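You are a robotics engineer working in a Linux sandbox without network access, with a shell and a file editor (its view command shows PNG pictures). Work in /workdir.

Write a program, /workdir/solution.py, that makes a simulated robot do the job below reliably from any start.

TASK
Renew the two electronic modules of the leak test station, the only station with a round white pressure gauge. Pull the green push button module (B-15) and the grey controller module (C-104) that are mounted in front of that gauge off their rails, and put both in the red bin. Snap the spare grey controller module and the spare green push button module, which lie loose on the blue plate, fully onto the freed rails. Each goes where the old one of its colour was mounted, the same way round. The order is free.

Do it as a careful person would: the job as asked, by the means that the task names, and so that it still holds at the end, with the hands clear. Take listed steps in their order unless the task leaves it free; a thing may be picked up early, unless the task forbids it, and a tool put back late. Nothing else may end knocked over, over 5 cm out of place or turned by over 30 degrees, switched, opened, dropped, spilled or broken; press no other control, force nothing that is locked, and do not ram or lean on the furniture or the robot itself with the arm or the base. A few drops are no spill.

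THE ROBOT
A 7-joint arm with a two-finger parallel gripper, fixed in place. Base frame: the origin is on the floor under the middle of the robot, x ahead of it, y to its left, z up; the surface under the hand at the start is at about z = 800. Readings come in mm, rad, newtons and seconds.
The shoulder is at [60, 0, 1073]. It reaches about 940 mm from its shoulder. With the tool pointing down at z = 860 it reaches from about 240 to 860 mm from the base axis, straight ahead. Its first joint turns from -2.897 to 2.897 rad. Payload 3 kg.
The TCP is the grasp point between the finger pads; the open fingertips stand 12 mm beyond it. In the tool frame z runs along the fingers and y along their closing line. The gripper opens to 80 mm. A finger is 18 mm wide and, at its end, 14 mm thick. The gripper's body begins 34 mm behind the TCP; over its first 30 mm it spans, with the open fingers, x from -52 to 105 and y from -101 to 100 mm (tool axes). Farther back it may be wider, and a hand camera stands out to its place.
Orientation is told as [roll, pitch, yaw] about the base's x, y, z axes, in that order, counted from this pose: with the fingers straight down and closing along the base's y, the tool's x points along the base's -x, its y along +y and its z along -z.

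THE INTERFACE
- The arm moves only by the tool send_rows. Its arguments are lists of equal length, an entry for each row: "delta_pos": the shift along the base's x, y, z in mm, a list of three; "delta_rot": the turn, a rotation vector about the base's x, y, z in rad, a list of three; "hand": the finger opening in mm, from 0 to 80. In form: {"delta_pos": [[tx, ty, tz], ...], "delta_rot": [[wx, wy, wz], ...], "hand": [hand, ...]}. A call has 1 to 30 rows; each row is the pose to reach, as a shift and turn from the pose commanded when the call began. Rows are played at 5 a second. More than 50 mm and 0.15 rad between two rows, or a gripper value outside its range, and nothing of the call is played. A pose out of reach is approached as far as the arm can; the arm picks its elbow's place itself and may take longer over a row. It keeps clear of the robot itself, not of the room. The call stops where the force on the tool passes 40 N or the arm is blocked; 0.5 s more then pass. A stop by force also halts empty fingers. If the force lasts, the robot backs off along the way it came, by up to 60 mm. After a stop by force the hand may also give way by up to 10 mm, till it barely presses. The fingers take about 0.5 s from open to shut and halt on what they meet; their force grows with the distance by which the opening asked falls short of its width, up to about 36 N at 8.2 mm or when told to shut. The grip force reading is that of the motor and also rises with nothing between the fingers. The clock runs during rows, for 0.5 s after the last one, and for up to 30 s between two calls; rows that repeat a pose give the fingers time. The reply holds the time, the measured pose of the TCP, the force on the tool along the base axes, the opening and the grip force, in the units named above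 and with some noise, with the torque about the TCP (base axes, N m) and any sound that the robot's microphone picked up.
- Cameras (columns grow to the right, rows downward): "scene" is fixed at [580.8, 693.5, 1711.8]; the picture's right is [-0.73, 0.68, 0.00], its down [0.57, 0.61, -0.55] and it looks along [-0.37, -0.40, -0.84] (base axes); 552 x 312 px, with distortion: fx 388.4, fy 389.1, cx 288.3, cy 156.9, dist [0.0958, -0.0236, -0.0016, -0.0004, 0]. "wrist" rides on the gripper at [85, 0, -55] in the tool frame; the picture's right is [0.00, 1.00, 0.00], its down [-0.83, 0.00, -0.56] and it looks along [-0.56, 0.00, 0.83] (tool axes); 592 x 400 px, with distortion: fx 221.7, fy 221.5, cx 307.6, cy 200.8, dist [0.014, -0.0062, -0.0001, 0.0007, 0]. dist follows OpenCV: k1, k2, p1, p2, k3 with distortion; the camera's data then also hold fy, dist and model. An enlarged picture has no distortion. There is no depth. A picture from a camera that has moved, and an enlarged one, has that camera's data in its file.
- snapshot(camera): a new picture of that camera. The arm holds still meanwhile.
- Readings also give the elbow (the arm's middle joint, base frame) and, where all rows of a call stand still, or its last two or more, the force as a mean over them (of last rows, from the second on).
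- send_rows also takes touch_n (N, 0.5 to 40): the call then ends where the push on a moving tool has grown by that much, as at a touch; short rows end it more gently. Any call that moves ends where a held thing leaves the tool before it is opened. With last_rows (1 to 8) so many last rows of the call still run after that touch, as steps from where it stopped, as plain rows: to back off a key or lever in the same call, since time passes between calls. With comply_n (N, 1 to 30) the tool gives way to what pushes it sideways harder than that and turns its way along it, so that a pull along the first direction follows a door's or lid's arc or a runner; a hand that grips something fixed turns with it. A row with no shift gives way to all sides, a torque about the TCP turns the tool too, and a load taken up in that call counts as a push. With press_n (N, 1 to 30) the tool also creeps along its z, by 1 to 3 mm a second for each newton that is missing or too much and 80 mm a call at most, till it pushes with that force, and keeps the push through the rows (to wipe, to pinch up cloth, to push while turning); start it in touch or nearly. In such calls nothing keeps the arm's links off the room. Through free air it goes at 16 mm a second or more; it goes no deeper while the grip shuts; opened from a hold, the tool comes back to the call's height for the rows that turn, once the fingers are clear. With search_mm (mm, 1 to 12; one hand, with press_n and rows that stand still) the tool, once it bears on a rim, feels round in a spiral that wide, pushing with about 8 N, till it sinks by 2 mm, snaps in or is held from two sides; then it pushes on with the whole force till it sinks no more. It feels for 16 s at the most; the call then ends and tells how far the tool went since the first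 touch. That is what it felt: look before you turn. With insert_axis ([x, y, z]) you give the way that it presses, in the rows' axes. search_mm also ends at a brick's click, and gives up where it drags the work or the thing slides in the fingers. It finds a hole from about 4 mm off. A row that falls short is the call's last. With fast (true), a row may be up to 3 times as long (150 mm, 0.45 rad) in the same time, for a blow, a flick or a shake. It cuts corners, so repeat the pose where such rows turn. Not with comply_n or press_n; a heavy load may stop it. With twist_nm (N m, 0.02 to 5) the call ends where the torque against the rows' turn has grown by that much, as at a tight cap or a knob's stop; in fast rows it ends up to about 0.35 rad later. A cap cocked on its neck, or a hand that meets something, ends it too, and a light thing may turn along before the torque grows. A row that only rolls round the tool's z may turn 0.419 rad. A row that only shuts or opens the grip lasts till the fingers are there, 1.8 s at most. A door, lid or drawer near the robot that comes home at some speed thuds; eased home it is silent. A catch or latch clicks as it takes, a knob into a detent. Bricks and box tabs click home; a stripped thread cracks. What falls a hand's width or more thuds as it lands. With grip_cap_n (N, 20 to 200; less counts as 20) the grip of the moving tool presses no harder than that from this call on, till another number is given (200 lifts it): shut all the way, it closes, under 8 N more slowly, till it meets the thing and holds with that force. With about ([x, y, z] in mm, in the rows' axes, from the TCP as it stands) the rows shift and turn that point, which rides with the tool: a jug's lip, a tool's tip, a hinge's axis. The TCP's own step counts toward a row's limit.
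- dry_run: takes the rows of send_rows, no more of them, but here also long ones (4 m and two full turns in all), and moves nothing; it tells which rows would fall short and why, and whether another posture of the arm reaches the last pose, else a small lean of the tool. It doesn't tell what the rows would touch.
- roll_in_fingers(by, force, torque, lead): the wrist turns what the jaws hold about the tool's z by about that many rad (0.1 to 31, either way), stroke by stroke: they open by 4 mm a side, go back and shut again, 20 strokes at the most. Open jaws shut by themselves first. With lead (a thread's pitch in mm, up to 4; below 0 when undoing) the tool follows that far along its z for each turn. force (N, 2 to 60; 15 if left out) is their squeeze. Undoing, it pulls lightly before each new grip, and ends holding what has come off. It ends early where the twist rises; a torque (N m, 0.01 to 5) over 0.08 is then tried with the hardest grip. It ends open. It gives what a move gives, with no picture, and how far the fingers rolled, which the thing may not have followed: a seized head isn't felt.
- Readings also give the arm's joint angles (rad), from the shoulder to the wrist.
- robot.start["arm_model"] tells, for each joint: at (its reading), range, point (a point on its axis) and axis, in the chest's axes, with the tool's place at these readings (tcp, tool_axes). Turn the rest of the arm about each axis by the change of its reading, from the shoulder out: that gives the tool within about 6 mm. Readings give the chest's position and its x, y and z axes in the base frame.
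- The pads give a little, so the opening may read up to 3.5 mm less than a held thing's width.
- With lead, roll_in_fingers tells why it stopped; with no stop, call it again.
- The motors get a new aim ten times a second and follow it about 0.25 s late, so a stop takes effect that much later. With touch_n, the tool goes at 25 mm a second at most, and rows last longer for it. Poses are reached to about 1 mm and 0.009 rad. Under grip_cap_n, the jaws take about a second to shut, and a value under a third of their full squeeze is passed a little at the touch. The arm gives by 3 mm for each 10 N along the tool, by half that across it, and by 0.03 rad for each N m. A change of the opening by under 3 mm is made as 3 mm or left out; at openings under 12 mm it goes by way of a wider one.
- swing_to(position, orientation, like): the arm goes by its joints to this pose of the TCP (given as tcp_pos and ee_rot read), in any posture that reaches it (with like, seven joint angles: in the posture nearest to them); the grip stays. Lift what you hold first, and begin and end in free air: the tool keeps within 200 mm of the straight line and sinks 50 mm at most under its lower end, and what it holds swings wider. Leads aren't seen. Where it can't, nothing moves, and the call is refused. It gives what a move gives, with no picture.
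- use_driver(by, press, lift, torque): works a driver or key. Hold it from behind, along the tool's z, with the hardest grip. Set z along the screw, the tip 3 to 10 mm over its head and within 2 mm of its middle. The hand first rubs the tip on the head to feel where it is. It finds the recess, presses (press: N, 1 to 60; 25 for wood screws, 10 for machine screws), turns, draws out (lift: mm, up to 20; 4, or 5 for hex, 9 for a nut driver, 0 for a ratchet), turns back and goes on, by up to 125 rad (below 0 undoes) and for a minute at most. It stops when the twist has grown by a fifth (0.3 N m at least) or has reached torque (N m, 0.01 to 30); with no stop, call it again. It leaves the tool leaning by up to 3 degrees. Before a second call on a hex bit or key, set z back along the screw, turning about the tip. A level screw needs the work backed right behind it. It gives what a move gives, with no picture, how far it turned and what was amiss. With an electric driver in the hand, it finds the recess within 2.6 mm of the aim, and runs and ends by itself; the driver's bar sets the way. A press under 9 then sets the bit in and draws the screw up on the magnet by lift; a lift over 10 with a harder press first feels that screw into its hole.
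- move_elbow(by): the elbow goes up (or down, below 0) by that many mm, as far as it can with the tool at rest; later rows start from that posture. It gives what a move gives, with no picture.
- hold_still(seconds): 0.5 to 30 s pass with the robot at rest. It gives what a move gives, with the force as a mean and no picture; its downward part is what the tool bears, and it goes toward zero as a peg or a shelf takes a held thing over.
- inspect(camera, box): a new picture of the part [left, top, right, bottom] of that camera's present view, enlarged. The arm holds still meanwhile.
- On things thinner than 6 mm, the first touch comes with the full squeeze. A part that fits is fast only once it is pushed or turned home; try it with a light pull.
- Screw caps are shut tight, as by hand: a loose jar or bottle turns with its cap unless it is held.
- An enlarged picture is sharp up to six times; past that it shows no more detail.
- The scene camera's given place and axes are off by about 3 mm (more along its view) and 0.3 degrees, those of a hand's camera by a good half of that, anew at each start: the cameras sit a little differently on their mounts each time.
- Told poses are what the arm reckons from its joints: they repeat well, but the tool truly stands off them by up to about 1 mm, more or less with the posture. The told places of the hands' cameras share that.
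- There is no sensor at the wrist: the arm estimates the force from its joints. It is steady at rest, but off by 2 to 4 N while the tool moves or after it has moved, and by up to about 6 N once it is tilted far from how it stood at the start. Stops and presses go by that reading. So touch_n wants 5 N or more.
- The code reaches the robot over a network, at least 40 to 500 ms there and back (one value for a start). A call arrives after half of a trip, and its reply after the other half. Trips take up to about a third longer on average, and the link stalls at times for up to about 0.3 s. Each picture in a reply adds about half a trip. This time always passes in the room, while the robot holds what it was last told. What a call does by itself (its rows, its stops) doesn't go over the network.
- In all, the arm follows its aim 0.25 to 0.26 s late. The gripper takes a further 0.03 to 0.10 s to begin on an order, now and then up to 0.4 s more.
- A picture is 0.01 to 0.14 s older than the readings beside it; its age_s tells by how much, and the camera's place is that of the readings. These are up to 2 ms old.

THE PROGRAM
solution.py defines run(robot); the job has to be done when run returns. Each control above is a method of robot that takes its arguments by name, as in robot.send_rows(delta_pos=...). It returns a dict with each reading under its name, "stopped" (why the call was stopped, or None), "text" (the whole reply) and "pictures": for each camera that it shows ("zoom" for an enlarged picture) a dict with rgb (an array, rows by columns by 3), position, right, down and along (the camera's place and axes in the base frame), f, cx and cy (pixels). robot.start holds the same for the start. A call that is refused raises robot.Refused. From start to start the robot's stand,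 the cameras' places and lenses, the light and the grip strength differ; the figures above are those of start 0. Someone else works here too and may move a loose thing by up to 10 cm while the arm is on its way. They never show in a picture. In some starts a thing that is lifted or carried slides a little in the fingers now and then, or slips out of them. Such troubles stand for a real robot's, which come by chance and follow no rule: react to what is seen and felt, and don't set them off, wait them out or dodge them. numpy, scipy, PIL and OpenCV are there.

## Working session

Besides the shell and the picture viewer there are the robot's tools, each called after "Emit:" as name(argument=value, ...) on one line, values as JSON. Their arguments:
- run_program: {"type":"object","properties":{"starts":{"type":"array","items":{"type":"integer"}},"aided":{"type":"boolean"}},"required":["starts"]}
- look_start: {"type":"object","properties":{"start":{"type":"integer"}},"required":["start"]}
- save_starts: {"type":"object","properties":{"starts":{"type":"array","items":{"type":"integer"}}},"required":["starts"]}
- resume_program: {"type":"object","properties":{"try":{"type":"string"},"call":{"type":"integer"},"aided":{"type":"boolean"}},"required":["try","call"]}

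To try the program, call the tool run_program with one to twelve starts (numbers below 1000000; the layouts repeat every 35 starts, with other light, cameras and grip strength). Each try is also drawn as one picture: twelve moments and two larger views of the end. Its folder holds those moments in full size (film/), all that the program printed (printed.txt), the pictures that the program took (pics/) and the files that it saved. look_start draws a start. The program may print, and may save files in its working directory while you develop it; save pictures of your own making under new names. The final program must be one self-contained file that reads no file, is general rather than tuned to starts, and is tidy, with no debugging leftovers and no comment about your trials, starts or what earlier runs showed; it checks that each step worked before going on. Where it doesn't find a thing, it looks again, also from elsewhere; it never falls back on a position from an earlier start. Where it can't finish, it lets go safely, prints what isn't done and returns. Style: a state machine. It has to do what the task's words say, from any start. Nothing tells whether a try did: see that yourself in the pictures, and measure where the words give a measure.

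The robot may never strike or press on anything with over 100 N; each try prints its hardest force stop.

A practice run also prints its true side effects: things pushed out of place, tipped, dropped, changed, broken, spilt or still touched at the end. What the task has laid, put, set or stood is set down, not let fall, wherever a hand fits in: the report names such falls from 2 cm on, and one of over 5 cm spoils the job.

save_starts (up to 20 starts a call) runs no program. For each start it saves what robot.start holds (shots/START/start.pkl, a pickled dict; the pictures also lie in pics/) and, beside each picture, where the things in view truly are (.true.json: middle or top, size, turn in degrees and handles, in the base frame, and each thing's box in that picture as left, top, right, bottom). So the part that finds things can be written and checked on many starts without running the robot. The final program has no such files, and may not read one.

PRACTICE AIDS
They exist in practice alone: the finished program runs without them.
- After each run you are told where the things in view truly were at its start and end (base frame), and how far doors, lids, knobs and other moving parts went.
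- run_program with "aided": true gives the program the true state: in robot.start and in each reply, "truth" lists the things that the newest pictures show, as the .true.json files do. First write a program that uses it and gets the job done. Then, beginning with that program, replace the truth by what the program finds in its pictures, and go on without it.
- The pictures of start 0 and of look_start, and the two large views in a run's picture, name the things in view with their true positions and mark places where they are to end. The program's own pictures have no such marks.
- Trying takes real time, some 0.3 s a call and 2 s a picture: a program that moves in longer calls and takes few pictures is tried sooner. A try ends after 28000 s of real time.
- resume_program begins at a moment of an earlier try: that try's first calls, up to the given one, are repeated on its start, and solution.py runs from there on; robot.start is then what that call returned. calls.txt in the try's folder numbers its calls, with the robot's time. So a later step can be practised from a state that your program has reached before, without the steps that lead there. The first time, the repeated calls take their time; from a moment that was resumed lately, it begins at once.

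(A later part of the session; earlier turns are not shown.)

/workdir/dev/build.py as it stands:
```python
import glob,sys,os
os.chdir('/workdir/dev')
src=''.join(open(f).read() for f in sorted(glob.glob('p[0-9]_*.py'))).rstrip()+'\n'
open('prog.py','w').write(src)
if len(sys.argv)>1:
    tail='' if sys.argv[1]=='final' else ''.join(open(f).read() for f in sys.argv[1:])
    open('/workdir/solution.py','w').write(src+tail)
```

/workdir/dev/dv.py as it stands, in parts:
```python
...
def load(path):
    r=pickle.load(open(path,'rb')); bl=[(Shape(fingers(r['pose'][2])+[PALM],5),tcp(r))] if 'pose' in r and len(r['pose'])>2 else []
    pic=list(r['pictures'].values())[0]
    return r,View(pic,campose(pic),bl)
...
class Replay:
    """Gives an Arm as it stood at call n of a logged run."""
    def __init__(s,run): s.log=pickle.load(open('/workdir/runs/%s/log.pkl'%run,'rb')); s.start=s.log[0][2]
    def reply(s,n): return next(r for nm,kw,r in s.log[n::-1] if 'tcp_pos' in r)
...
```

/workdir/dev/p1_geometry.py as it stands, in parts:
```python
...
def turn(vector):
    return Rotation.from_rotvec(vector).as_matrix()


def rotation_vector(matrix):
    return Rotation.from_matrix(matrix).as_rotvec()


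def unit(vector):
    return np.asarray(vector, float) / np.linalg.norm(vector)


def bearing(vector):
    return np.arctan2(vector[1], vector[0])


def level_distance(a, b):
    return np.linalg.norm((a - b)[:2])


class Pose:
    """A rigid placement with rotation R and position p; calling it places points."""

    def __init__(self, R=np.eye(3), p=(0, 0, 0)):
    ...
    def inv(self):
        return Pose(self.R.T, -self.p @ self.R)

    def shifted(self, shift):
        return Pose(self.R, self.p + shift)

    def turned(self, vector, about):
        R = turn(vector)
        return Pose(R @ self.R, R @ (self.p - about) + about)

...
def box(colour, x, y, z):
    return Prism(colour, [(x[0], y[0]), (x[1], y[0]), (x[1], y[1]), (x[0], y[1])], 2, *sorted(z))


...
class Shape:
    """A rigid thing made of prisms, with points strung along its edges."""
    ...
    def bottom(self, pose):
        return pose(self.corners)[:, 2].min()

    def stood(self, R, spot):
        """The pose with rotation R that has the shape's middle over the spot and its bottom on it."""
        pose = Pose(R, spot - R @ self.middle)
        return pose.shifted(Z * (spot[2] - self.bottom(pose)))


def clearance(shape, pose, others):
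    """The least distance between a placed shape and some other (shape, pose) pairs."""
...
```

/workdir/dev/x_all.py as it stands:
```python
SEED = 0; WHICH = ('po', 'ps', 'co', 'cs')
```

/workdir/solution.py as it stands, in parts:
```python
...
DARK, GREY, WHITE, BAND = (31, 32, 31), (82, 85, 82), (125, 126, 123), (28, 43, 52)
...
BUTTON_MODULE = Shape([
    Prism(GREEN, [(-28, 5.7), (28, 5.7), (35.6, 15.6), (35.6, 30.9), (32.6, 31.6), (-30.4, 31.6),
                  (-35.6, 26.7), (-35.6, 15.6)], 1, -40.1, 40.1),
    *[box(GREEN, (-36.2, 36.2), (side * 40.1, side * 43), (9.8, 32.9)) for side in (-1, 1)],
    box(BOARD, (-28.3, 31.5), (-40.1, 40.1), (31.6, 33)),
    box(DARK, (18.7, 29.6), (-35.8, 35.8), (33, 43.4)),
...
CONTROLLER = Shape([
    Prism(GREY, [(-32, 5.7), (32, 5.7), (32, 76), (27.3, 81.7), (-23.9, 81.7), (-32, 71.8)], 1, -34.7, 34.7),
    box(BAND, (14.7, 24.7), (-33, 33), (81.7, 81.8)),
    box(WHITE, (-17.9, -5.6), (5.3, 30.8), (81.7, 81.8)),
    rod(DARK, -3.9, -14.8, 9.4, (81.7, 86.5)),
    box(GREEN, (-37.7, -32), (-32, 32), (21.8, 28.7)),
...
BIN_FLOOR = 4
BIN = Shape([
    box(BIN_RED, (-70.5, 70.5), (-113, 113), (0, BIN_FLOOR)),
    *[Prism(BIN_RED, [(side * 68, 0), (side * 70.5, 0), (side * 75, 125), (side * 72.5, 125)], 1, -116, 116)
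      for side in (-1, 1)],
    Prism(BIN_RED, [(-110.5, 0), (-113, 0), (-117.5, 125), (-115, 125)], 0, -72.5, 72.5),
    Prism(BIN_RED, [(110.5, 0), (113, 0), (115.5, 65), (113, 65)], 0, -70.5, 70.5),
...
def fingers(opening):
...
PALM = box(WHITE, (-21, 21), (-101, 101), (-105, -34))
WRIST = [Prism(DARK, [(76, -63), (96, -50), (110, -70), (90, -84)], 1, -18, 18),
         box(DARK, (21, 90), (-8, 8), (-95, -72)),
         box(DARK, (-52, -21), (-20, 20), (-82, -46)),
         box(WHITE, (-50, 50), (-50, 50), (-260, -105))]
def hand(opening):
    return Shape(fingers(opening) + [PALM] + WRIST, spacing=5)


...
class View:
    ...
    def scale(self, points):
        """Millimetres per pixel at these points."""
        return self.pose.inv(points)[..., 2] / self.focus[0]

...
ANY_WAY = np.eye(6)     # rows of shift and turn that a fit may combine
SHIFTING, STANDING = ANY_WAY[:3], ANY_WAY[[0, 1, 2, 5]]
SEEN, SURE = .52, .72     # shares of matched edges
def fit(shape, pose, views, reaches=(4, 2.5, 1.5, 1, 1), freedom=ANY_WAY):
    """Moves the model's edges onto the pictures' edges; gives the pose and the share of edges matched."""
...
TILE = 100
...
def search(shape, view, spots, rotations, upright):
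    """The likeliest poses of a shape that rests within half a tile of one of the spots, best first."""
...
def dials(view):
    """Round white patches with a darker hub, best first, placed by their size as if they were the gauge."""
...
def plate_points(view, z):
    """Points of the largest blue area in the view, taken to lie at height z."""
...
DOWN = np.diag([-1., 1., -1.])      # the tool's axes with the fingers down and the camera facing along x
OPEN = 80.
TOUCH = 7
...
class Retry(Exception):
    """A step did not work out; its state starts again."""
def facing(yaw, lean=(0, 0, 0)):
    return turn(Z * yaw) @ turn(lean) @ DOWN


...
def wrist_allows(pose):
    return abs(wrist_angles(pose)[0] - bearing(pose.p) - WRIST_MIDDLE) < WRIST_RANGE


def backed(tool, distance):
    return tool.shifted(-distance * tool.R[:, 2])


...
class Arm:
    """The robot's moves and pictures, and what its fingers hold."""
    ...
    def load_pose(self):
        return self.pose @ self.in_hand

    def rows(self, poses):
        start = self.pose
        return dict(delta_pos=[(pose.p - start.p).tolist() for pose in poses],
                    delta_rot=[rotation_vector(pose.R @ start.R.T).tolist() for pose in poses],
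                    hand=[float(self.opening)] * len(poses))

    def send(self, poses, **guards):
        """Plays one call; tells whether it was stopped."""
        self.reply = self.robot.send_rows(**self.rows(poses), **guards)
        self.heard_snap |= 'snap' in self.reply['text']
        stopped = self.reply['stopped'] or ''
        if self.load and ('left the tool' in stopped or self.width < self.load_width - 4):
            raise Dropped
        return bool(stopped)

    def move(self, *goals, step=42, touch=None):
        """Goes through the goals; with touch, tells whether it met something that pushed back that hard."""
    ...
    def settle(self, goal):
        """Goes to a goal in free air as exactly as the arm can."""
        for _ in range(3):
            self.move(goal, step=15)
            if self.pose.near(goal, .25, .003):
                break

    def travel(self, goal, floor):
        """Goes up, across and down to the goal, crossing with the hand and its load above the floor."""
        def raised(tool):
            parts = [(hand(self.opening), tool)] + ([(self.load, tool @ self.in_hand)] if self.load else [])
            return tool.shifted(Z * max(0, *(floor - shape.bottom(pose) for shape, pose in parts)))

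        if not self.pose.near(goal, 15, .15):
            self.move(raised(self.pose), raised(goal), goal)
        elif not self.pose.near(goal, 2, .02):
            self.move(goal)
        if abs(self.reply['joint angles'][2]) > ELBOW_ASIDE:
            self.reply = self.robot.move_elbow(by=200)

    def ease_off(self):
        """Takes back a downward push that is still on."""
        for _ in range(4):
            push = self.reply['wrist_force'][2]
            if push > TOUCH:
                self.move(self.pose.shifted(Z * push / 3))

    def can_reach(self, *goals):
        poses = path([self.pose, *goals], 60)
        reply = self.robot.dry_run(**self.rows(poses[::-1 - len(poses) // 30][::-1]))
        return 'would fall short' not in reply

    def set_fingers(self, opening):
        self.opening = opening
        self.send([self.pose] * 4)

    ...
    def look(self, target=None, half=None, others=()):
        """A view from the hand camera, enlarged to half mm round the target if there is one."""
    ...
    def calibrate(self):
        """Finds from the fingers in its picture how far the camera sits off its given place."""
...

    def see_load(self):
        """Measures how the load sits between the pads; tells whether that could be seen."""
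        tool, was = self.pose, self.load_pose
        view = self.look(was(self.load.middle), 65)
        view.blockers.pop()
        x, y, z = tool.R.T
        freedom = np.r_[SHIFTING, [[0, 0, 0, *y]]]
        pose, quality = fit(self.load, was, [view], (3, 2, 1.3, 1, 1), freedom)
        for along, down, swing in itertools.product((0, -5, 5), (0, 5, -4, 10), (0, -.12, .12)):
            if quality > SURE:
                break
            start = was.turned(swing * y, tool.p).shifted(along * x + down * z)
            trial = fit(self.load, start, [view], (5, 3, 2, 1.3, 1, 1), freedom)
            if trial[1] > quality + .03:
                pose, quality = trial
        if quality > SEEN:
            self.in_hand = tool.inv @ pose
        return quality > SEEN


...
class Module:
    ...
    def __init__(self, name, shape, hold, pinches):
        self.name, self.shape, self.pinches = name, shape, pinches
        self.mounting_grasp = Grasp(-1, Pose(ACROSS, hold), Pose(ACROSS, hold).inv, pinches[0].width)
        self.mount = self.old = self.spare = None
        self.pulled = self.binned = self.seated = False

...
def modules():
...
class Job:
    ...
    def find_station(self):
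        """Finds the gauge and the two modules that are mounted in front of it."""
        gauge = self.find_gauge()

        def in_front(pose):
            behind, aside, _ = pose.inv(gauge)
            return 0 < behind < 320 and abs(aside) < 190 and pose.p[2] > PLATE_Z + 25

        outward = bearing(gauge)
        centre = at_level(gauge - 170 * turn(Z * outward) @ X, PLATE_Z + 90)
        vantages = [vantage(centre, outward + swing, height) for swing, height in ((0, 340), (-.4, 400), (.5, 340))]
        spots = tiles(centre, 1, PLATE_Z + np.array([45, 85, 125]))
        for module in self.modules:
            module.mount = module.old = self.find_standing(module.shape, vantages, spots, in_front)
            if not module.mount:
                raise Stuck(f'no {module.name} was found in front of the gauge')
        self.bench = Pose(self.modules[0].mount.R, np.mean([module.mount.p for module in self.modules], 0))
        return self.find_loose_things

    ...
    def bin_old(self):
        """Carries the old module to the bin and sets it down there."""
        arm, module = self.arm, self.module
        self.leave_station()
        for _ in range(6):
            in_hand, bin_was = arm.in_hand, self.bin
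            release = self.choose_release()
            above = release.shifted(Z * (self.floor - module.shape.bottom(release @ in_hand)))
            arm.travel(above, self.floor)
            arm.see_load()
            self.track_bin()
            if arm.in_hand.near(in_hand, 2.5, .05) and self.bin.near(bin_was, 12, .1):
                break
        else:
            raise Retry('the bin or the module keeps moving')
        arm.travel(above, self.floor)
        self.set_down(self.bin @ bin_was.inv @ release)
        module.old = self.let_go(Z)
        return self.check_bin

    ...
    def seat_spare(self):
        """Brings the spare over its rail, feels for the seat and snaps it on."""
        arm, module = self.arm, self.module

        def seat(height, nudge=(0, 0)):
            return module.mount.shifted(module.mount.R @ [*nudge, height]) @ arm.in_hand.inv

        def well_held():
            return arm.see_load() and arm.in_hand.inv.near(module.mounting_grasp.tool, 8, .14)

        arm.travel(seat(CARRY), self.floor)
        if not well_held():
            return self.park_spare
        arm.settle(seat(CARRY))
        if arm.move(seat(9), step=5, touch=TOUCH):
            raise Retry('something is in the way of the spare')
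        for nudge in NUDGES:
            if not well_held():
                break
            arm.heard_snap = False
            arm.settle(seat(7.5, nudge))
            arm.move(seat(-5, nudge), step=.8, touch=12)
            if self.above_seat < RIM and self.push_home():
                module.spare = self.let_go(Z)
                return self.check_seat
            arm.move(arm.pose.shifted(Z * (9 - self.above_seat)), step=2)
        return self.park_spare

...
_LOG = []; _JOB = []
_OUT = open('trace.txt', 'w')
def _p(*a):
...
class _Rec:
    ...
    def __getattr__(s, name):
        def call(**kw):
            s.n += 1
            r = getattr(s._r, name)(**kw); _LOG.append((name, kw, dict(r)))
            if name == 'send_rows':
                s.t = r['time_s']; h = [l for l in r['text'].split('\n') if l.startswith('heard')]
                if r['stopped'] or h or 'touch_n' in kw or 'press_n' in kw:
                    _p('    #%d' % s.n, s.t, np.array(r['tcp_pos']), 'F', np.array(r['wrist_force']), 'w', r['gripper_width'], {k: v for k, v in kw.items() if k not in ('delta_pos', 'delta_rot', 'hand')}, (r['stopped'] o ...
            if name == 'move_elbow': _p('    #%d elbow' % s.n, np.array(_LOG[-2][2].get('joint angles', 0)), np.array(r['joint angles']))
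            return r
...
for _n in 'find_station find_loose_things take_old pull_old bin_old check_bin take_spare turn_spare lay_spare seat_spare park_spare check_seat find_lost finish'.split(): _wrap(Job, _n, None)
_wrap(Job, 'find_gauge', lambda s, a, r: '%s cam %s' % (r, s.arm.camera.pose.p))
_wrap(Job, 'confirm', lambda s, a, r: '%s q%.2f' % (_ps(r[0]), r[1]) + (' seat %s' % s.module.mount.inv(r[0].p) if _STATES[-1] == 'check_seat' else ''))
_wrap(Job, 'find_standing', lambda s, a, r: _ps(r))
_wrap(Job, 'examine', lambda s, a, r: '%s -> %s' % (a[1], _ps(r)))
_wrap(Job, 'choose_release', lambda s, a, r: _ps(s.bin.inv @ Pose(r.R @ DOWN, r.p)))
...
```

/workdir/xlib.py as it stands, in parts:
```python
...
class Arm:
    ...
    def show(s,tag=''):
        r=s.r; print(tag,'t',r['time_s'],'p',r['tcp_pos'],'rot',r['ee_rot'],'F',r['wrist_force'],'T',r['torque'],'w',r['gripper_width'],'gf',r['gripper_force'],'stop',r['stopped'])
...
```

View /workdir/runs/022_start2/film.png

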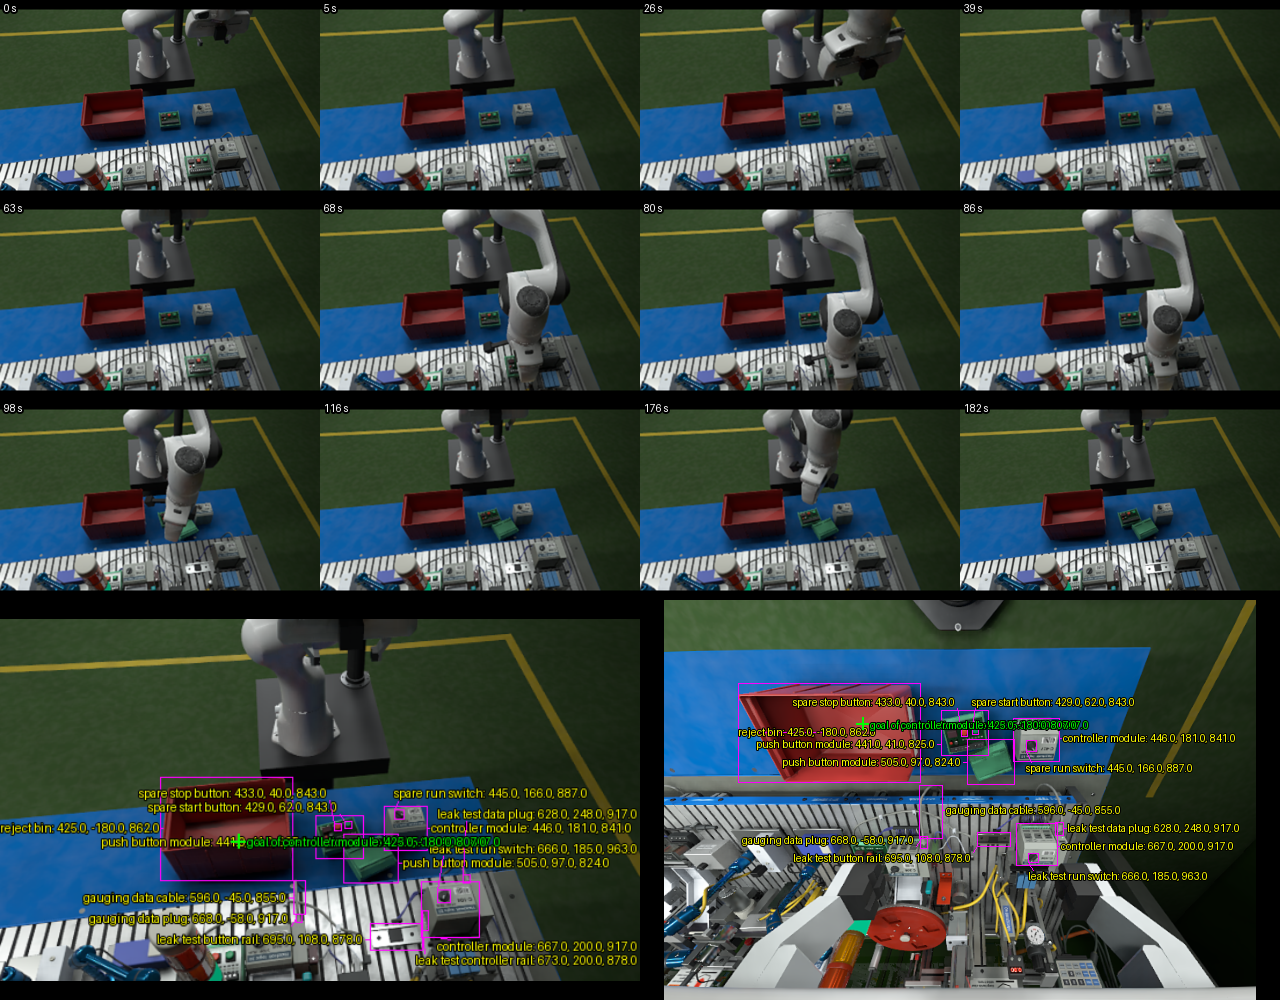

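```bash
cd /workdir && python3 - <<'E'
import glob,pickle,os
import numpy as np
for f in sorted(glob.glob('runs/*/log.pkl')):
    try: L=pickle.load(open(f,'rb'))
    except Exception as e: continue
    for n,(nm,kw,r) in enumerate(L):
        if isinstance(r,dict) and r.get('stopped') and 'left the tool' in r['stopped']:
            prev=next(x[2] for x in L[n-1::-1] if 'tcp_pos' in x[2])
            print(f,n,r['time_s'],prev['time_s'],prev['tcp_pos'],'->',r['tcp_pos'],r['gripper_width'],r['stopped'],[l for l in r['text'].split('\n') if 'heard' in l])
E
grep -l "left the tool" runs/*/calls.txt runs/*/printed.txt 2>/dev/null
```

```text
runs/017_start10/log.pkl 67 127.4 126.0 [450.4, 30.1, 826.8] -> [449.7, 30.4, 975.1] 60.1 stopped in row 4: the held thing left the tool; the commanded pose is now the measured one []
runs/011_start10/printed.txt
runs/011_start3/printed.txt
```

```bash
cd /workdir/dev && mkdir -p old && cp p5_plan.py old/p5_plan_v1.txt && cp p6_job.py old/p6_job_v1.txt && cp x_log.py old/x_log_v1.txt && cat > p5_plan.py <<'E'
# ---------------------------------------------------------------- planning

ACROSS = facing(np.pi / 2)      # the tool's axes on an upright module that is held by its front and back
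PAD = 3                         # from the TCP on to the middle of the pads
UPRIGHT = .45                   # the most that a module may lean and still be taken that way
RESTS = [turn(np.pi / 2 * axis) for axis in (0 * X, X, -X, Y, -Y, 2 * X)]
BODY = Shape([PALM] + WRIST + [box(WHITE, (-105, 105), (-105, 105), (-300, -185))], 6)
Pinch = namedtuple('Pinch', 'axis width spots')
Grasp = namedtuple('Grasp', 'cost tool in_hand width')      # tool: in the module's axes
Push = namedtuple('Push', 'tool shift')


def yawed(rotations, count):
    return [turn(Z * 2 * np.pi * k / count) @ R for R in rotations for k in range(count)]


def tilt(R):
    """How far a thing with these axes is from standing upright."""
    return np.arccos(np.clip(R[2, 2], -1, 1))


def lean_of(R):
    return np.pi - tilt(R)


def opening_for(width):
    return min(OPEN, width + 20)


class Kind:
    """One kind of module: its model, how it can be held, and where it is mounted."""

    def __init__(self, name, shape, hold, pinches):
        self.name, self.shape, self.pinches = name, shape, pinches
        self.mounting_grasp = Grasp(-1, Pose(ACROSS, hold), Pose(ACROSS, hold).inv, pinches[0].width)
        self.mount = None

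    def grasps(self, pose):
        """The ways of taking such a module from above as it lies, plainest first."""
        found = [self.mounting_grasp] if tilt(pose.R) < UPRIGHT else []
        down = -pose.R[2]
        for pinch in self.pinches:
            if abs(down[pinch.axis]) > .65:
                continue
            for spot, side, lean in itertools.product(pinch.spots, (1, -1), np.linspace(-.96, .96, 13)):
                y = side * np.eye(3)[pinch.axis]
                z = turn(lean * y) @ unit(down - y * (down @ y))
                square = Pose(np.c_[np.cross(y, z), y, z], spot - PAD * z)
                cost = abs(lean) + level_distance(pose(spot), pose(self.shape.middle)) / 50 + (pinch.width < 50)
                for roll in (0, -.17, .17):
                    tool = square.turned(roll * square.R[:, 0], spot)
                    found.append(Grasp(cost + 4 * abs(roll), tool, square.inv, pinch.width))
        return sorted(found, key=lambda grasp: grasp.cost)

    def suits(self, grasp):
        """Whether nothing but the pads touches the module in this grasp."""
        held = [(self.shape, grasp.in_hand)]
        return (clearance(BODY, Pose(), held) > 4
                and clearance(Shape(fingers(grasp.width + 3), 4), Pose(), held) > 0)


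def kinds():
    return [Kind('push button module', BUTTON_MODULE, (0, -10, 28),
                 [Pinch(0, 71, [(0, y, 23) for y in (-26, -13, 0, 13, 26)]),
                  Pinch(0, 46.5, [(0, y, -2) for y in (-18, 18)]),
                  Pinch(1, 71.5, [(24, 0, 45)]),
                  Pinch(2, 43.5, [(24, 20, 21.7)]),
                  Pinch(2, 30, [(-29, 0, 18)])]),
            Kind('controller module', CONTROLLER, (0, 0, 66),
                 [Pinch(0, 64, [(0, y, z) for y in (-19, 0, 19) for z in (45, 63)]),
                  Pinch(1, 69.5, [(x, 0, z) for x in (-16, 0, 16) for z in (21, 42, 63)])])]


class Module:
    """An old module or a spare: where it is, and how far it has got."""

    def __init__(self, kind, old):
        self.kind, self.shape, self.old = kind, kind.shape, old
        self.name = f'{"old" if old else "spare"} {kind.name}'
        self.pose = None
        self.loose, self.done = not old, False
        self.failed_tools = []      # tool poses in which it could not be gripped or pushed

    @property
    def middle(self):
        return self.pose(self.shape.middle)

    def untried(self, tool):
        return not any(tool.near(failed, 12, .3) for failed in self.failed_tools)


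def hand_fits(tool, width, obstacles):
    """Whether the open hand can come to this pose along its fingers."""
    tips = Shape(fingers(opening_for(width)), 4)
    return wrist_allows(tool) and all(clearance(shape, backed(tool, back), obstacles) > 4
                                      for back in (0, 30, 70) for shape in (tips, BODY))


def release_poses(shape, in_hand, width, contents):
    """Tool poses, in the bin's axes, from which the load can be let go in it: low and level ones first.

    Places near the low front come first as well, which leaves room for the next thing behind.
    """
    walls = Shape(BIN.parts[1:], 4)
    obstacles = [(walls, Pose()), *contents]
    tips = Shape(fingers(opening_for(width)), 4)
    choices = []
    for yaw, pitch, roll in itertools.product((0, np.pi), np.arange(6) * .11, np.arange(-3, 4) * .11):
        R = facing(yaw, (roll, pitch, 0))
        tipped = min(tilt(R @ in_hand.R @ rest.T) for rest in RESTS)
        choices += [(tipped + .2 * lean_of(R) + yaw / 100 + lift / 25 + abs(x) / 400 - y / 300,
                     R @ in_hand.R, np.array([x, y, BIN_FLOOR + lift]))
                    for x in np.arange(-18, 19, 9) for y in np.arange(-64, 65, 8) for lift in (0, 10, 20, 35)]
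    for _, R, spot in sorted(choices, key=lambda choice: choice[0]):
        pose = shape.stood(R, spot)
        tool = pose @ in_hand.inv
        if all(clearance(part, place.shifted(Z * rise), obstacles) > 4.5
               for rise in (0, 30, 60, 90) for part, place in ((BODY, tool), (tips, tool), (shape, pose))):
            yield tool


def regrasps(kind, grasps, spots, obstacles):
    """(grasp, pose) pairs that lay a spare down nearer to upright and to its mount's heading, best first."""
    choices = []
    for R in [kind.mount.R @ R for R in yawed(RESTS, 4)]:
        unready = 4 * (1 - R[2, 2]) + 1.5 * abs(R[2, 0]) + .3 * (1 - R[:, 0] @ kind.mount.R[:, 0])
        for grasp in grasps:
            axes = R @ grasp.in_hand.R.T
            if lean_of(axes) < 1 and abs(axes[2, 1]) < .2:
                cost = unready + .5 * max(grasp.cost, 0) + .5 * lean_of(axes) ** 2
                choices += [(cost + .1 * rank, grasp, R, spot) for rank, spot in enumerate(spots)]
    for _, grasp, R, spot in sorted(choices, key=lambda choice: choice[0]):
        pose = kind.shape.stood(R, spot)
        if hand_fits(pose @ grasp.in_hand.inv, grasp.width, obstacles):
            yield grasp, pose


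def pushes(module, room, obstacles):
    """Ways of sliding a module with the sides of the fingers to where there is more room, best first."""
    shape, pose, middle = module.shape, module.pose, module.middle
    shifts = [length * R[:, 0] for R in yawed(RESTS[:1], 16) for length in (40, 80, 140, 220)]
    shifts = [shift for shift in shifts if room(middle + shift) > room(middle) + 15]
    pusher = hand(opening_for(0))
    for shift in sorted(shifts, key=lambda shift: .2 * np.linalg.norm(shift) - room(middle + shift)):
        way = np.linspace(0, 1, 2 + int(np.linalg.norm(shift) / 30))[:, None] * shift
        if any(clearance(shape, pose.shifted(step + 6 * Z), obstacles) < 0 for step in way[1:]):
            continue
        for lean, height, R in itertools.product((0, -.35, .35), (20, 32, 44), yawed(RESTS[:1], 4)):
            tool = Pose(R @ facing(bearing(shift), lean * Y), at_level(middle, shape.bottom(pose) + height))
            while clearance(pusher, tool, [(shape, pose)]) < 4:
                tool = tool.shifted(-3 * unit(shift))
            if (module.untried(tool) and clearance(BODY, tool, [(shape, pose)]) > 8
                    and hand_fits(tool, 0, obstacles + [(shape, pose)])
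                    and all(clearance(pusher, tool.shifted(step), obstacles) > 4 for step in way)):
                yield Push(tool, shift)


E
python3 - <<'E'
import re
s=open('/workdir/dev/p1_geometry.py').read()
s=s.replace('''def level_distance(a, b):
    return np.linalg.norm((a - b)[:2])
''','''def level_distance(a, b):
    return np.linalg.norm((a - b)[:2])


def at_level(point, z):
    return np.array([point[0], point[1], z])
''')
open('/workdir/dev/p1_geometry.py','w').write(s)
E
cat > p6_job.py <<'E'
# ---------------------------------------------------------------- the job

PLATE_Z = 800.
TABLE_GAP = 30          # from the plate's far edge to the stations' table
CARRY = 78              # height above the mounts at which a module clears its neighbours and the bin
RIM = 4.7               # a module that stays higher than this above its seat stands on the rail
HOME = 1.6              # one that stays higher than this has not snapped on
STRAY = 170             # a module on the table that is farther than this from a lost one is another station's
NUDGES = [(0, 0), (0, -.9), (0, .9), (.9, 0), (-.9, 0), (0, -1.8), (0, 1.8),
          (.9, -1), (-.9, -1), (.9, 1), (-.9, 1), (1.8, 0), (-1.8, 0)]
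MOST_VISITS = 12


class Stuck(Exception):
    """The job cannot be finished."""


def tiles(centre, rings, heights):
    steps = TILE * np.arange(-rings, rings + 1)
    return [np.array([centre[0] + x, centre[1] + y, z]) for x in steps for y in steps for z in heights
            if np.hypot(x, y) <= TILE * (rings + .5)]


def vantage(target, yaw, height):
    """A tool pose from which the camera sees the target well clear of the fingers."""
    ahead = turn(Z * yaw) @ X
    return Pose(facing(yaw), target + Z * height - ahead * max(0, .5 * height - 58))


class Job:
    """A state machine: each state is a method that returns the next one."""

    def __init__(self, robot):
        self.arm = Arm(robot)
        self.modules = [Module(kind, old) for kind in kinds() for old in (True, False)]
        self.module = None      # the one that is being worked on
        self.bench = None       # between the two mounts, with their axes
        self.plate = None       # its extent along the bench's x and y
        self.bin = None
        self.grasp = self.lay_at = self.push = None

    def run(self):
        state, visits = self.find_station, Counter()
        try:
            while state:
                visits[state, self.module] += 1
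                if visits[state, self.module] > MOST_VISITS:
                    raise Stuck(f'{state.__name__} keeps failing')
                try:
                    state = state()
                except Dropped:
                    print(f'The {self.module.name} slipped out of the fingers.')
                    self.module.pose, self.arm.load = self.arm.load_pose, None
                    state = self.find_lost
                except (Retry, self.arm.robot.Refused) as reason:
                    print(f'{state.__name__}: {reason}')
        except Exception as reason:
            print(f'Giving up: {reason}.')
        self.finish()

    # ------------------------------------------------------------ states

    def find_station(self):
        """Finds the gauge and the two modules that are mounted in front of it."""
        gauge = self.find_gauge()

        def in_front(pose):
            behind, aside, _ = pose.inv(gauge)
            return 0 < behind < 320 and abs(aside) < 190 and pose.p[2] > PLATE_Z + 25

        outward = bearing(gauge)
        centre = at_level(gauge - 170 * turn(Z * outward) @ X, PLATE_Z + 90)
        vantages = [vantage(centre, outward + swing, height) for swing, height in ((0, 340), (-.4, 400), (.5, 340))]
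        spots = tiles(centre, 1, PLATE_Z + np.array([45, 85, 125]))
        olds = [module for module in self.modules if module.old]
        for module in olds:
            module.kind.mount = module.pose = self.find_standing(module.shape, vantages, spots, in_front)
            if not module.pose:
                raise Stuck(f'the {module.name} was not found in front of the gauge')
        self.bench = Pose(olds[0].pose.R, np.mean([module.pose.p for module in olds], 0))
        return self.find_loose_things

    def find_loose_things(self):
        """Finds the blue plate, and the bin and the spares on it."""
        for place in self.overviews:
            self.go_to_look(place)
            points = self.bench.inv(plate_points(self.arm.look(), PLATE_Z))
            if len(points) > 3000:
                self.plate = np.percentile(points[:, :2], [.3, 99.7], axis=0).T
                break
        else:
            raise Stuck('the blue plate was not found')
        self.track_bin()
        for module in self.modules:
            if not module.old:
                module.pose = self.find_on_plate(module, self.overviews, self.plate_tiles)
                if not module.pose:
                    raise Stuck(f'the {module.name} was not found')
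        return self.choose_task

    def choose_task(self):
        """Chooses the first module that the hand can take, or else one to push to where it can."""
        due = [module for module in self.modules if not module.done]
        for (plan, state), module in itertools.product(
                ((self.plan_grasp, self.approach), (self.plan_push, self.push_clear)), due):
            self.module = module
            if (module.old or self.rail_is_free()) and plan():
                return state
        if due:
            raise Stuck(f'the {due[0].name} lies where the hand cannot take it')
        return None

    def approach(self):
        """Comes down towards the module in two steps, and measures anew after each how it lies."""
        arm, module = self.arm, self.module
        planned = module.pose
        arm.opening = opening_for(self.grasp.width)
        arm.travel(self.grasping(90), self.floor)
        for near in (False, True):
            if near and arm.move(self.grasping(45), step=5, touch=TOUCH):
                return self.back_off
            if not self.follow(module):
                return self.find_lost
            if not module.pose.near(planned, 15, .2):
                return self.choose_task
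        return self.grip

    def grip(self):
        """Goes round the module and closes the fingers on it."""
        arm, module, tool = self.arm, self.module, self.grasping(0)
        arm.settle(self.grasping(45))
        if arm.move(tool, step=4, touch=TOUCH) and not arm.pose.near(tool, 3, .05):
            return self.back_off
        arm.move(tool)
        if not arm.grip(module.shape, tool @ self.grasp.in_hand, self.grasp.width):
            return self.back_off
        module.failed_tools.clear()
        if module.old:
            return self.pull_old
        return self.lay_spare if self.lay_at else self.seat_spare

    def back_off(self):
        """Withdraws from a grasp that has failed."""
        arm = self.arm
        arm.release(opening_for(self.grasp.width))
        arm.move(backed(arm.pose, 50), step=10)
        self.module.failed_tools.append(self.grasping(0))
        self.look_over()
        return self.choose_task if self.follow(self.module) else self.find_lost

    def push_clear(self):
        """Slides a module that is hemmed in to where there is more room."""
        arm, module, (tool, shift) = self.arm, self.module, self.push
        module.failed_tools.append(tool)
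        arm.opening = opening_for(0)
        arm.travel(backed(tool, 70), self.floor)
        if not arm.move(tool, step=4, touch=TOUCH):
            arm.move(tool.shifted(shift + 6 * unit(shift)), step=4, touch=2 * TOUCH)
            arm.move(arm.pose.shifted(-6 * unit(shift)))
            module.pose = module.pose.shifted(arm.pose.p - tool.p)
        arm.move(backed(arm.pose, 70), step=5, touch=2 * TOUCH)
        return self.find_lost

    def pull_old(self):
        """Pulls the old module straight up until it is free."""
        arm, module = self.arm, self.module
        if arm.see_load() and not module.loose:
            module.kind.mount = Pose(turn(Z * bearing(module.pose.R[:, 0])), arm.load_pose.p)
        module.loose = True
        arm.move(arm.pose.shifted(Z * 16), step=2)
        if arm.load_pose.p[2] < module.pose.p[2] + 10:
            raise Retry('the module did not come off')
        return self.bin_old

    def bin_old(self):
        """Carries the old module to the bin and sets it down there."""
        arm, module = self.arm, self.module
        self.leave_station()
        for _ in range(6):
            in_hand, bin_was = arm.in_hand, self.bin
            release = self.choose_release()
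            above = release.shifted(Z * (self.floor - module.shape.bottom(release @ in_hand)))
            arm.travel(above, self.floor)
            arm.see_load()
            self.track_bin()
            if arm.in_hand.near(in_hand, 2.5, .05) and self.bin.near(bin_was, 12, .1):
                break
        else:
            raise Retry('the bin or the module keeps moving')
        arm.travel(above, self.floor)
        self.set_down(self.bin @ bin_was.inv @ release)
        self.let_go(Z)
        return self.check_bin

    def check_bin(self):
        """Makes sure that the old module lies in the bin, and notes where."""
        module = self.module
        spot = at_level(module.middle, self.bin.p[2] + BIN_FLOOR)
        across = self.bin.R[:, 0] * np.sign(self.bin.R[:, 0] @ self.bench.R[:, 0])
        above = Pose(facing(bearing(across)), spot + 60 * across + Z * 270)
        pose = self.find_standing(module.shape, [above], [spot],
                                  lambda pose: self.in_bin(pose(module.shape.middle)), self.others(module))
        if not pose:
            return self.find_lost
        module.pose, module.done = pose, True
        return self.choose_task

    def seat_spare(self):
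        """Brings the spare over its rail, feels for the seat and snaps it on."""
        arm, kind = self.arm, self.module.kind

        def seat(height, nudge=(0, 0)):
            return kind.mount.shifted(kind.mount.R @ [*nudge, height]) @ arm.in_hand.inv

        def well_held():
            return arm.see_load() and arm.in_hand.inv.near(kind.mounting_grasp.tool, 8, .14)

        arm.travel(seat(CARRY), self.floor)
        if not well_held():
            return self.park_spare
        arm.settle(seat(CARRY))
        if arm.move(seat(9), step=5, touch=TOUCH):
            raise Retry('something is in the way of the spare')
        for nudge in NUDGES:
            if not well_held():
                break
            arm.heard_snap = False
            arm.settle(seat(7.5, nudge))
            arm.move(seat(-5, nudge), step=.8, touch=12)
            if self.above_seat < RIM and self.push_home():
                self.let_go(Z)
                return self.check_seat
            arm.move(arm.pose.shifted(Z * (9 - self.above_seat)), step=2)
        return self.park_spare

    def check_seat(self):
        """Makes sure by eye that the spare stands as the old module stood."""
        module, mount = self.module, self.module.kind.mount
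        self.arm.travel(backed(mount @ self.grasp.tool, 90), self.floor)
        if not self.follow(module):
            return self.find_lost
        module.done = module.pose.near(mount, 3, .04) and module.pose.p[2] < mount.p[2] + HOME
        return self.choose_task

    def park_spare(self):
        """Chooses where to set the held spare back on the plate, to take it afresh."""
        arm, module = self.arm, self.module
        for spot in self.free_spots():
            self.lay_at = module.shape.stood(module.kind.mount.R, spot)
            if hand_fits(self.lay_at @ arm.in_hand.inv, arm.load_width, self.obstacles()):
                return self.lay_spare
        raise Stuck('there is no room on the plate')

    def lay_spare(self):
        """Sets the held spare down at the place chosen for it."""
        arm = self.arm
        self.leave_station()
        arm.travel(self.lay_at.shifted(Z * 30) @ arm.in_hand.inv, self.floor + 20)
        arm.see_load()
        self.set_down(self.lay_at @ arm.in_hand.inv)
        self.let_go(-arm.pose.R[:, 2])
        return self.choose_task

    def find_lost(self):
        """Finds the module that has slipped out of the fingers or is not where it was."""
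        module = self.module
        self.empty_hand()
        self.look_over()
        self.find_fallen(module)
        module.done = module.old and self.in_bin(module.middle)
        return self.choose_task

    def finish(self):
        """Leaves the hand empty and clear of everything, and tells what is not done."""
        arm = self.arm
        with suppress(Exception):
            if arm.load:
                self.leave_station()
                low = arm.load.stood(arm.load_pose.R, self.free_spots()[0]).shifted(Z * 20)
                arm.travel(low @ arm.in_hand.inv, self.floor)
        with suppress(Retry, arm.robot.Refused):
            self.empty_hand()
            if self.bench:
                arm.travel(self.overviews[0], self.floor)
        for module in self.modules:
            if not module.done:
                print(f'Not done: the {module.name} is not {"in the bin" if module.old else "on its rail"}.')
        if all(module.done for module in self.modules):
            print('Both modules are renewed.')

    # ------------------------------------------------------------ what is known

    @property
    def outward(self):
        return bearing(self.bench.R[:, 0])

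    @property
    def floor(self):
        """The height above which the hand and its load may travel."""
        return (self.bench.p[2] if self.bench else PLATE_Z + 150) + CARRY + (0 if self.arm.load else 25)

    @property
    def overviews(self):
        """Tool poses from which the plate is seen."""
        return [Pose(facing(self.outward), self.bench([x, y, 360]))
                for x, y in ((-300, -100), (-330, -350), (-300, 100))]

    @property
    def plate_tiles(self):
        near, far = self.plate[0]
        spots = [at_level(self.bench([x, y, 0]), PLATE_Z)
                 for x in np.arange(near + 40, far, .9 * TILE) for y in np.arange(-700, 400, TILE)]
        return [spot for spot in spots if np.hypot(*spot[:2]) < 750]

    @property
    def binned(self):
        return [module for module in self.modules if module.old and module.done]

    @property
    def above_seat(self):
        return self.arm.load_pose.p[2] - self.module.kind.mount.p[2]

    def beyond_plate(self, point):
        return self.bench.inv(point)[0] - self.plate[0, 1]

    def in_bin(self, point):
        x, y, z = self.bin.inv(point)
        return abs(x) < 65 and abs(y) < 105 and z < 115

    def others(self, but):
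        """The bin and the known modules but one, as (shape, pose) pairs."""
        return [(BIN, self.bin)] + [(module.shape, module.pose) for module in self.modules
                                    if module.pose and module is not but]

    def unclaimed(self, module, pose):
        """Whether a module that is seen in this pose is not known to be another one."""
        return all(np.linalg.norm(pose(module.shape.middle) - other.middle) > 40
                   for other in self.modules if other.pose and other is not module)

    def obstacles(self):
        edge, depth = self.plate[0, 1] + TABLE_GAP, PLATE_Z - self.bench.p[2]
        furniture = Shape([box(GREY, (-500, edge), (-700, 500), (depth - 50, depth)),
                           box(GREY, (edge, 400), (-700, 500), (depth, -2)),
                           box(GREY, (60, 400), (-700, 500), (0, 50))], 15)
        return [(furniture, self.bench)] + self.others(self.module)

    def room(self, spot):
        """How much room the hand has round a place on the plate."""
        (near, far), (right, left) = self.plate
        x, y, _ = self.bench.inv(spot)
        if self.in_bin(spot) or not 330 < np.hypot(*spot[:2]) < 650:
            return 0
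        points = np.concatenate([pose(shape.points) for shape, pose in self.others(self.module)])
        return min(np.linalg.norm(points[:, :2] - spot[:2], axis=1).min(), far + TABLE_GAP - x,
                   2 * (x - near), 2 * (y - right), 2 * (left - y))

    def free_spots(self):
        """Places on the plate within easy reach, those with the most room first."""
        (_, far), (right, left) = self.plate
        spots = [at_level(self.bench([x, y, 0]), PLATE_Z)
                 for x in (far - 150, far - 110) for y in np.arange(right, left, 40)]
        return sorted(spots, key=lambda spot: -self.room(spot))[:6]

    def rail_is_free(self):
        return clearance(self.module.shape, self.module.kind.mount, self.others(self.module)) > 3

    # ------------------------------------------------------------ looking

    def go_to_look(self, place):
        """Takes the camera to a vantage, or as near to it as the arm gets."""
        with suppress(Retry):
            self.arm.travel(place, self.floor)
        if not self.arm.calibrated:
            self.arm.calibrate()

    def find_gauge(self):
        """Looks round the robot for the round white dial."""
        arm = self.arm
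        start = bearing(arm.pose.p)
        for (radius, height), swing in itertools.product(((380, 1280), (300, 1340)), (0, -.55, .55, -1.1, 1.1)):
            azimuth = np.clip(start + swing, -.7, 1.8)
            self.go_to_look(Pose(facing(azimuth, -.3 * Y), turn(Z * azimuth) @ [radius, 0, height]))
            for dial in dials(arm.look())[:4]:
                for _, place, marked in dials(arm.look(dial.place, 50)):
                    if marked and np.linalg.norm(place - dial.place) < 150 and np.hypot(*place[:2]) > 500:
                        return place
        raise Stuck('the white gauge was not found')

    def confirm(self, shape, pose, freedom, others):
        """Fits a shape in an enlarged picture; gives its pose and the share of edges matched."""
        view = self.arm.look(pose(shape.middle), 1.3 * shape.radius, others)
        unit_reach = max(1, shape.radius / 60, view.scale(pose(shape.middle)) * 2.2)
        return max((fit(shape, pose, [view], unit_reach * np.array(reaches), freedom)
                    for reaches in ((2.5, 1.5, 1, 1), (8, 6, 4, 2.5, 1.5, 1, 1))), key=lambda trial: trial[1])

    def follow(self, module):
        """Measures a module's pose anew; tells whether it was seen about where it had been."""
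        pose, quality = self.confirm(module.shape, module.pose, ANY_WAY, self.others(module))
        if quality > SEEN:
            module.pose = pose
        return quality > SEEN

    def find_standing(self, shape, vantages, spots, wanted, others=()):
        """Looks from one vantage after another for an upright thing; gives its pose or None."""
        arm = self.arm
        centre = np.mean(spots, 0)
        half = max(level_distance(spot, centre) for spot in spots) + TILE / 2 + shape.radius
        for place in vantages:
            self.go_to_look(place)
            guesses = search(shape, arm.look(centre, half, others), spots, yawed(RESTS[:1], 24), upright=True)
            trials = []
            for guess in list(filter(wanted, guesses))[:4]:
                pose, quality = self.confirm(shape, guess, STANDING, others)
                if quality > SEEN and wanted(pose):
                    trials.append((quality, pose))
                    if quality > SURE - .1:
                        break
            if trials:
                return max(trials, key=lambda trial: trial[0])[1]
        return None

    def find_on_plate(self, module, vantages, spots):
        """The pose in which a module stands on the plate, or None."""
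        def wanted(pose):
            return abs(pose.p[2] - PLATE_Z) < 30 and not self.in_bin(pose.p) and self.unclaimed(module, pose)

        return self.find_standing(module.shape, vantages, spots, wanted, [(BIN, self.bin)])

    def track_bin(self):
        """Measures the bin where it was last seen, or else searches the plate for it."""
        contents = [(module.shape, module.pose) for module in self.binned]
        pose, quality = self.confirm(BIN, self.bin, STANDING, contents) if self.bin else (None, 0)
        if quality < SEEN:
            pose = self.find_standing(BIN, self.overviews, self.plate_tiles, lambda pose: abs(pose.p[2] - PLATE_Z) < 30)
        if not pose:
            raise Stuck('the red bin was not found')
        for module in self.binned:
            module.pose = pose @ self.bin.inv @ module.pose
        self.bin = pose

    def look_over(self):
        """Brings the bin and the loose modules that are not being worked on up to date."""
        self.go_to_look(self.overviews[0])
        self.track_bin()
        for module in self.modules:
            if module.loose and not module.done and module is not self.module and not self.follow(module):
                pose = self.find_on_plate(module, self.overviews[:1], tiles(module.middle, 0, [PLATE_Z]))
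                if pose:
                    module.pose = pose
                else:
                    self.find_fallen(module)
                    self.go_to_look(self.overviews[0])

    def find_fallen(self, module):
        """Looks for a module, which may lie on any face, in ever wider rings round where it was last."""
        arm, shape, others = self.arm, module.shape, self.others(module)
        centre = at_level(module.middle, self.bench.p[2])

        def wanted(pose):
            middle = pose(shape.middle)
            return (PLATE_Z - 25 < shape.bottom(pose) < self.floor and self.unclaimed(module, pose)
                    and (self.beyond_plate(middle) < TABLE_GAP or level_distance(middle, centre) < STRAY))

        def resting_spots(centre, rings):
            return ([spot for spot in tiles(centre, rings, [PLATE_Z]) if self.beyond_plate(spot) < TILE / 2]
                    + [spot for spot in tiles(centre, rings, self.bench.p[2:]) if self.beyond_plate(spot) > -TILE / 2])

        examined = []
        for rings, swing in ((1, 0), (1, .9), (2, -.4), (3, .4)):
            self.go_to_look(vantage(centre, self.outward + swing, 230 + 50 * rings))
            view = arm.look(centre, TILE * (rings + 1), others)
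            guesses = search(shape, view, resting_spots(centre, rings), yawed(RESTS, 16), upright=False)
            for guess in list(filter(wanted, guesses))[:6]:
                middle = guess(shape.middle)
                if all(level_distance(middle, place) > 45 for place in examined):
                    examined.append(middle)
                    pose = self.examine(shape, middle, resting_spots(middle, 0), others)
                    if pose and wanted(pose):
                        module.pose = pose
                        return
        raise Stuck(f'the {module.name} was not found again')

    def examine(self, shape, middle, spots, others):
        """Finds from two close views how a shape lies at a place; None if it is not there."""
        views = []
        for swing in (-.5, 1.):
            self.go_to_look(vantage(at_level(middle, self.bench.p[2]), self.outward + swing, 190))
            views.append(self.arm.look(middle, 105, others))
        leaning = [turn(angle * axis) @ R for R in RESTS for axis in (X, Y) for angle in (-.6, .6)]
        for rotations in (yawed(RESTS, 20), yawed(leaning, 16)):
            starts = [pose for view in views for pose in search(shape, view, spots, rotations, upright=False)[:8]]
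            pose, quality = max((fit(shape, start, views, (10, 7, 5, 3, 2, 1.5, 1.3, 1.3)) for start in starts),
                                key=lambda trial: trial[1], default=(None, 0))
            if quality > SEEN:
                return pose
        return None

    # ------------------------------------------------------------ planning

    def grasping(self, back):
        """The tool pose of the chosen grasp, so far back along the fingers."""
        return backed(self.module.pose @ self.grasp.tool, back)

    def plan_grasp(self):
        """Chooses a grasp, and for a spare that cannot be mounted in it a pose to lay it in; tells if there is one."""
        module, kind, obstacles = self.module, self.module.kind, self.obstacles()

        def has_room(grasp):
            tool = module.pose @ grasp.tool
            return module.untried(tool) and kind.suits(grasp) and hand_fits(tool, grasp.width, obstacles)

        self.grasp, self.lay_at = kind.mounting_grasp, None
        if not module.loose or module.pose.near(kind.mount, 12, .25):
            return True
        for self.grasp in kind.grasps(module.pose):
            if (module.old or self.grasp is kind.mounting_grasp) and has_room(self.grasp):
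                if self.arm.can_reach(self.grasping(90), self.grasping(0)):
                    return True
        if not module.old:
            grasps = list(filter(has_room, kind.grasps(module.pose)))
            for self.grasp, self.lay_at in itertools.islice(regrasps(kind, grasps, self.free_spots(), obstacles), 60):
                tools = self.grasping(0), self.lay_at @ self.grasp.in_hand.inv
                if self.arm.can_reach(*[tool.shifted(Z * z) for tool in tools for z in (150, 0, 150)]):
                    return True
        return False

    def plan_push(self):
        """Chooses a push for a module that lies on the plate; tells if there is one."""
        if self.beyond_plate(self.module.middle) < TABLE_GAP and not self.in_bin(self.module.middle):
            for self.push in itertools.islice(pushes(self.module, self.room, self.obstacles()), 40):
                tool, shift = self.push
                if self.arm.can_reach(backed(tool, 150), tool, tool.shifted(shift)):
                    return True
        return False

    def choose_release(self):
        arm = self.arm
        contents = [(module.shape, self.bin.inv @ module.pose) for module in self.binned]
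        for tool in itertools.islice(release_poses(arm.load, arm.in_hand, arm.load_width, contents), 200):
            tool = self.bin @ tool
            if wrist_allows(tool) and arm.can_reach(tool.shifted(Z * 150), tool):
                return tool
        raise Stuck('there is no room in the bin')

    # ------------------------------------------------------------ handling

    def leave_station(self):
        """Lifts the load clear and, if it is among the mounts, draws it out towards the robot."""
        arm = self.arm
        up = arm.pose.shifted(Z * max(0, self.floor - arm.load.bottom(arm.load_pose)))
        out = np.clip(self.bench.inv(up.p)[0] + 60, 0, 60)
        arm.move(up, up.shifted(-out * self.bench.R[:, 0]), step=25)

    def set_down(self, tool):
        """Lowers the load straight to the tool pose, and on until it is borne."""
        arm = self.arm
        arm.settle(Pose(tool.R, at_level(tool.p, arm.pose.p[2])))
        if not arm.move(tool.shifted(Z * 8), step=5, touch=TOUCH):
            arm.move(tool.shifted(-Z * 40), step=1.8, touch=TOUCH)
        if arm.pose.p[2] > tool.p[2] + 12:
            arm.move(arm.pose.shifted(Z * 40), step=10)
            raise Retry('something is in the way')

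    def let_go(self, away):
        """Opens the hand, notes where that leaves the module, and draws the hand away."""
        arm = self.arm
        self.module.pose = arm.load_pose
        arm.release(opening_for(arm.load_width))
        arm.move(arm.pose.shifted(50 * away), step=5, touch=2 * TOUCH)

    def push_home(self):
        """Pushes the spare down on its rail; tells whether it went home and holds against a light pull."""
        arm = self.arm
        for force in (21, 27):
            arm.move(arm.pose.shifted(-Z * (5 + force / 2)), step=.65, touch=force)
            arm.ease_off()
            arm.see_load()
            allowance = HOME if arm.heard_snap else HOME / 2
            if self.above_seat < allowance:
                arm.move(arm.pose.shifted(Z * 4), step=.4, touch=6)
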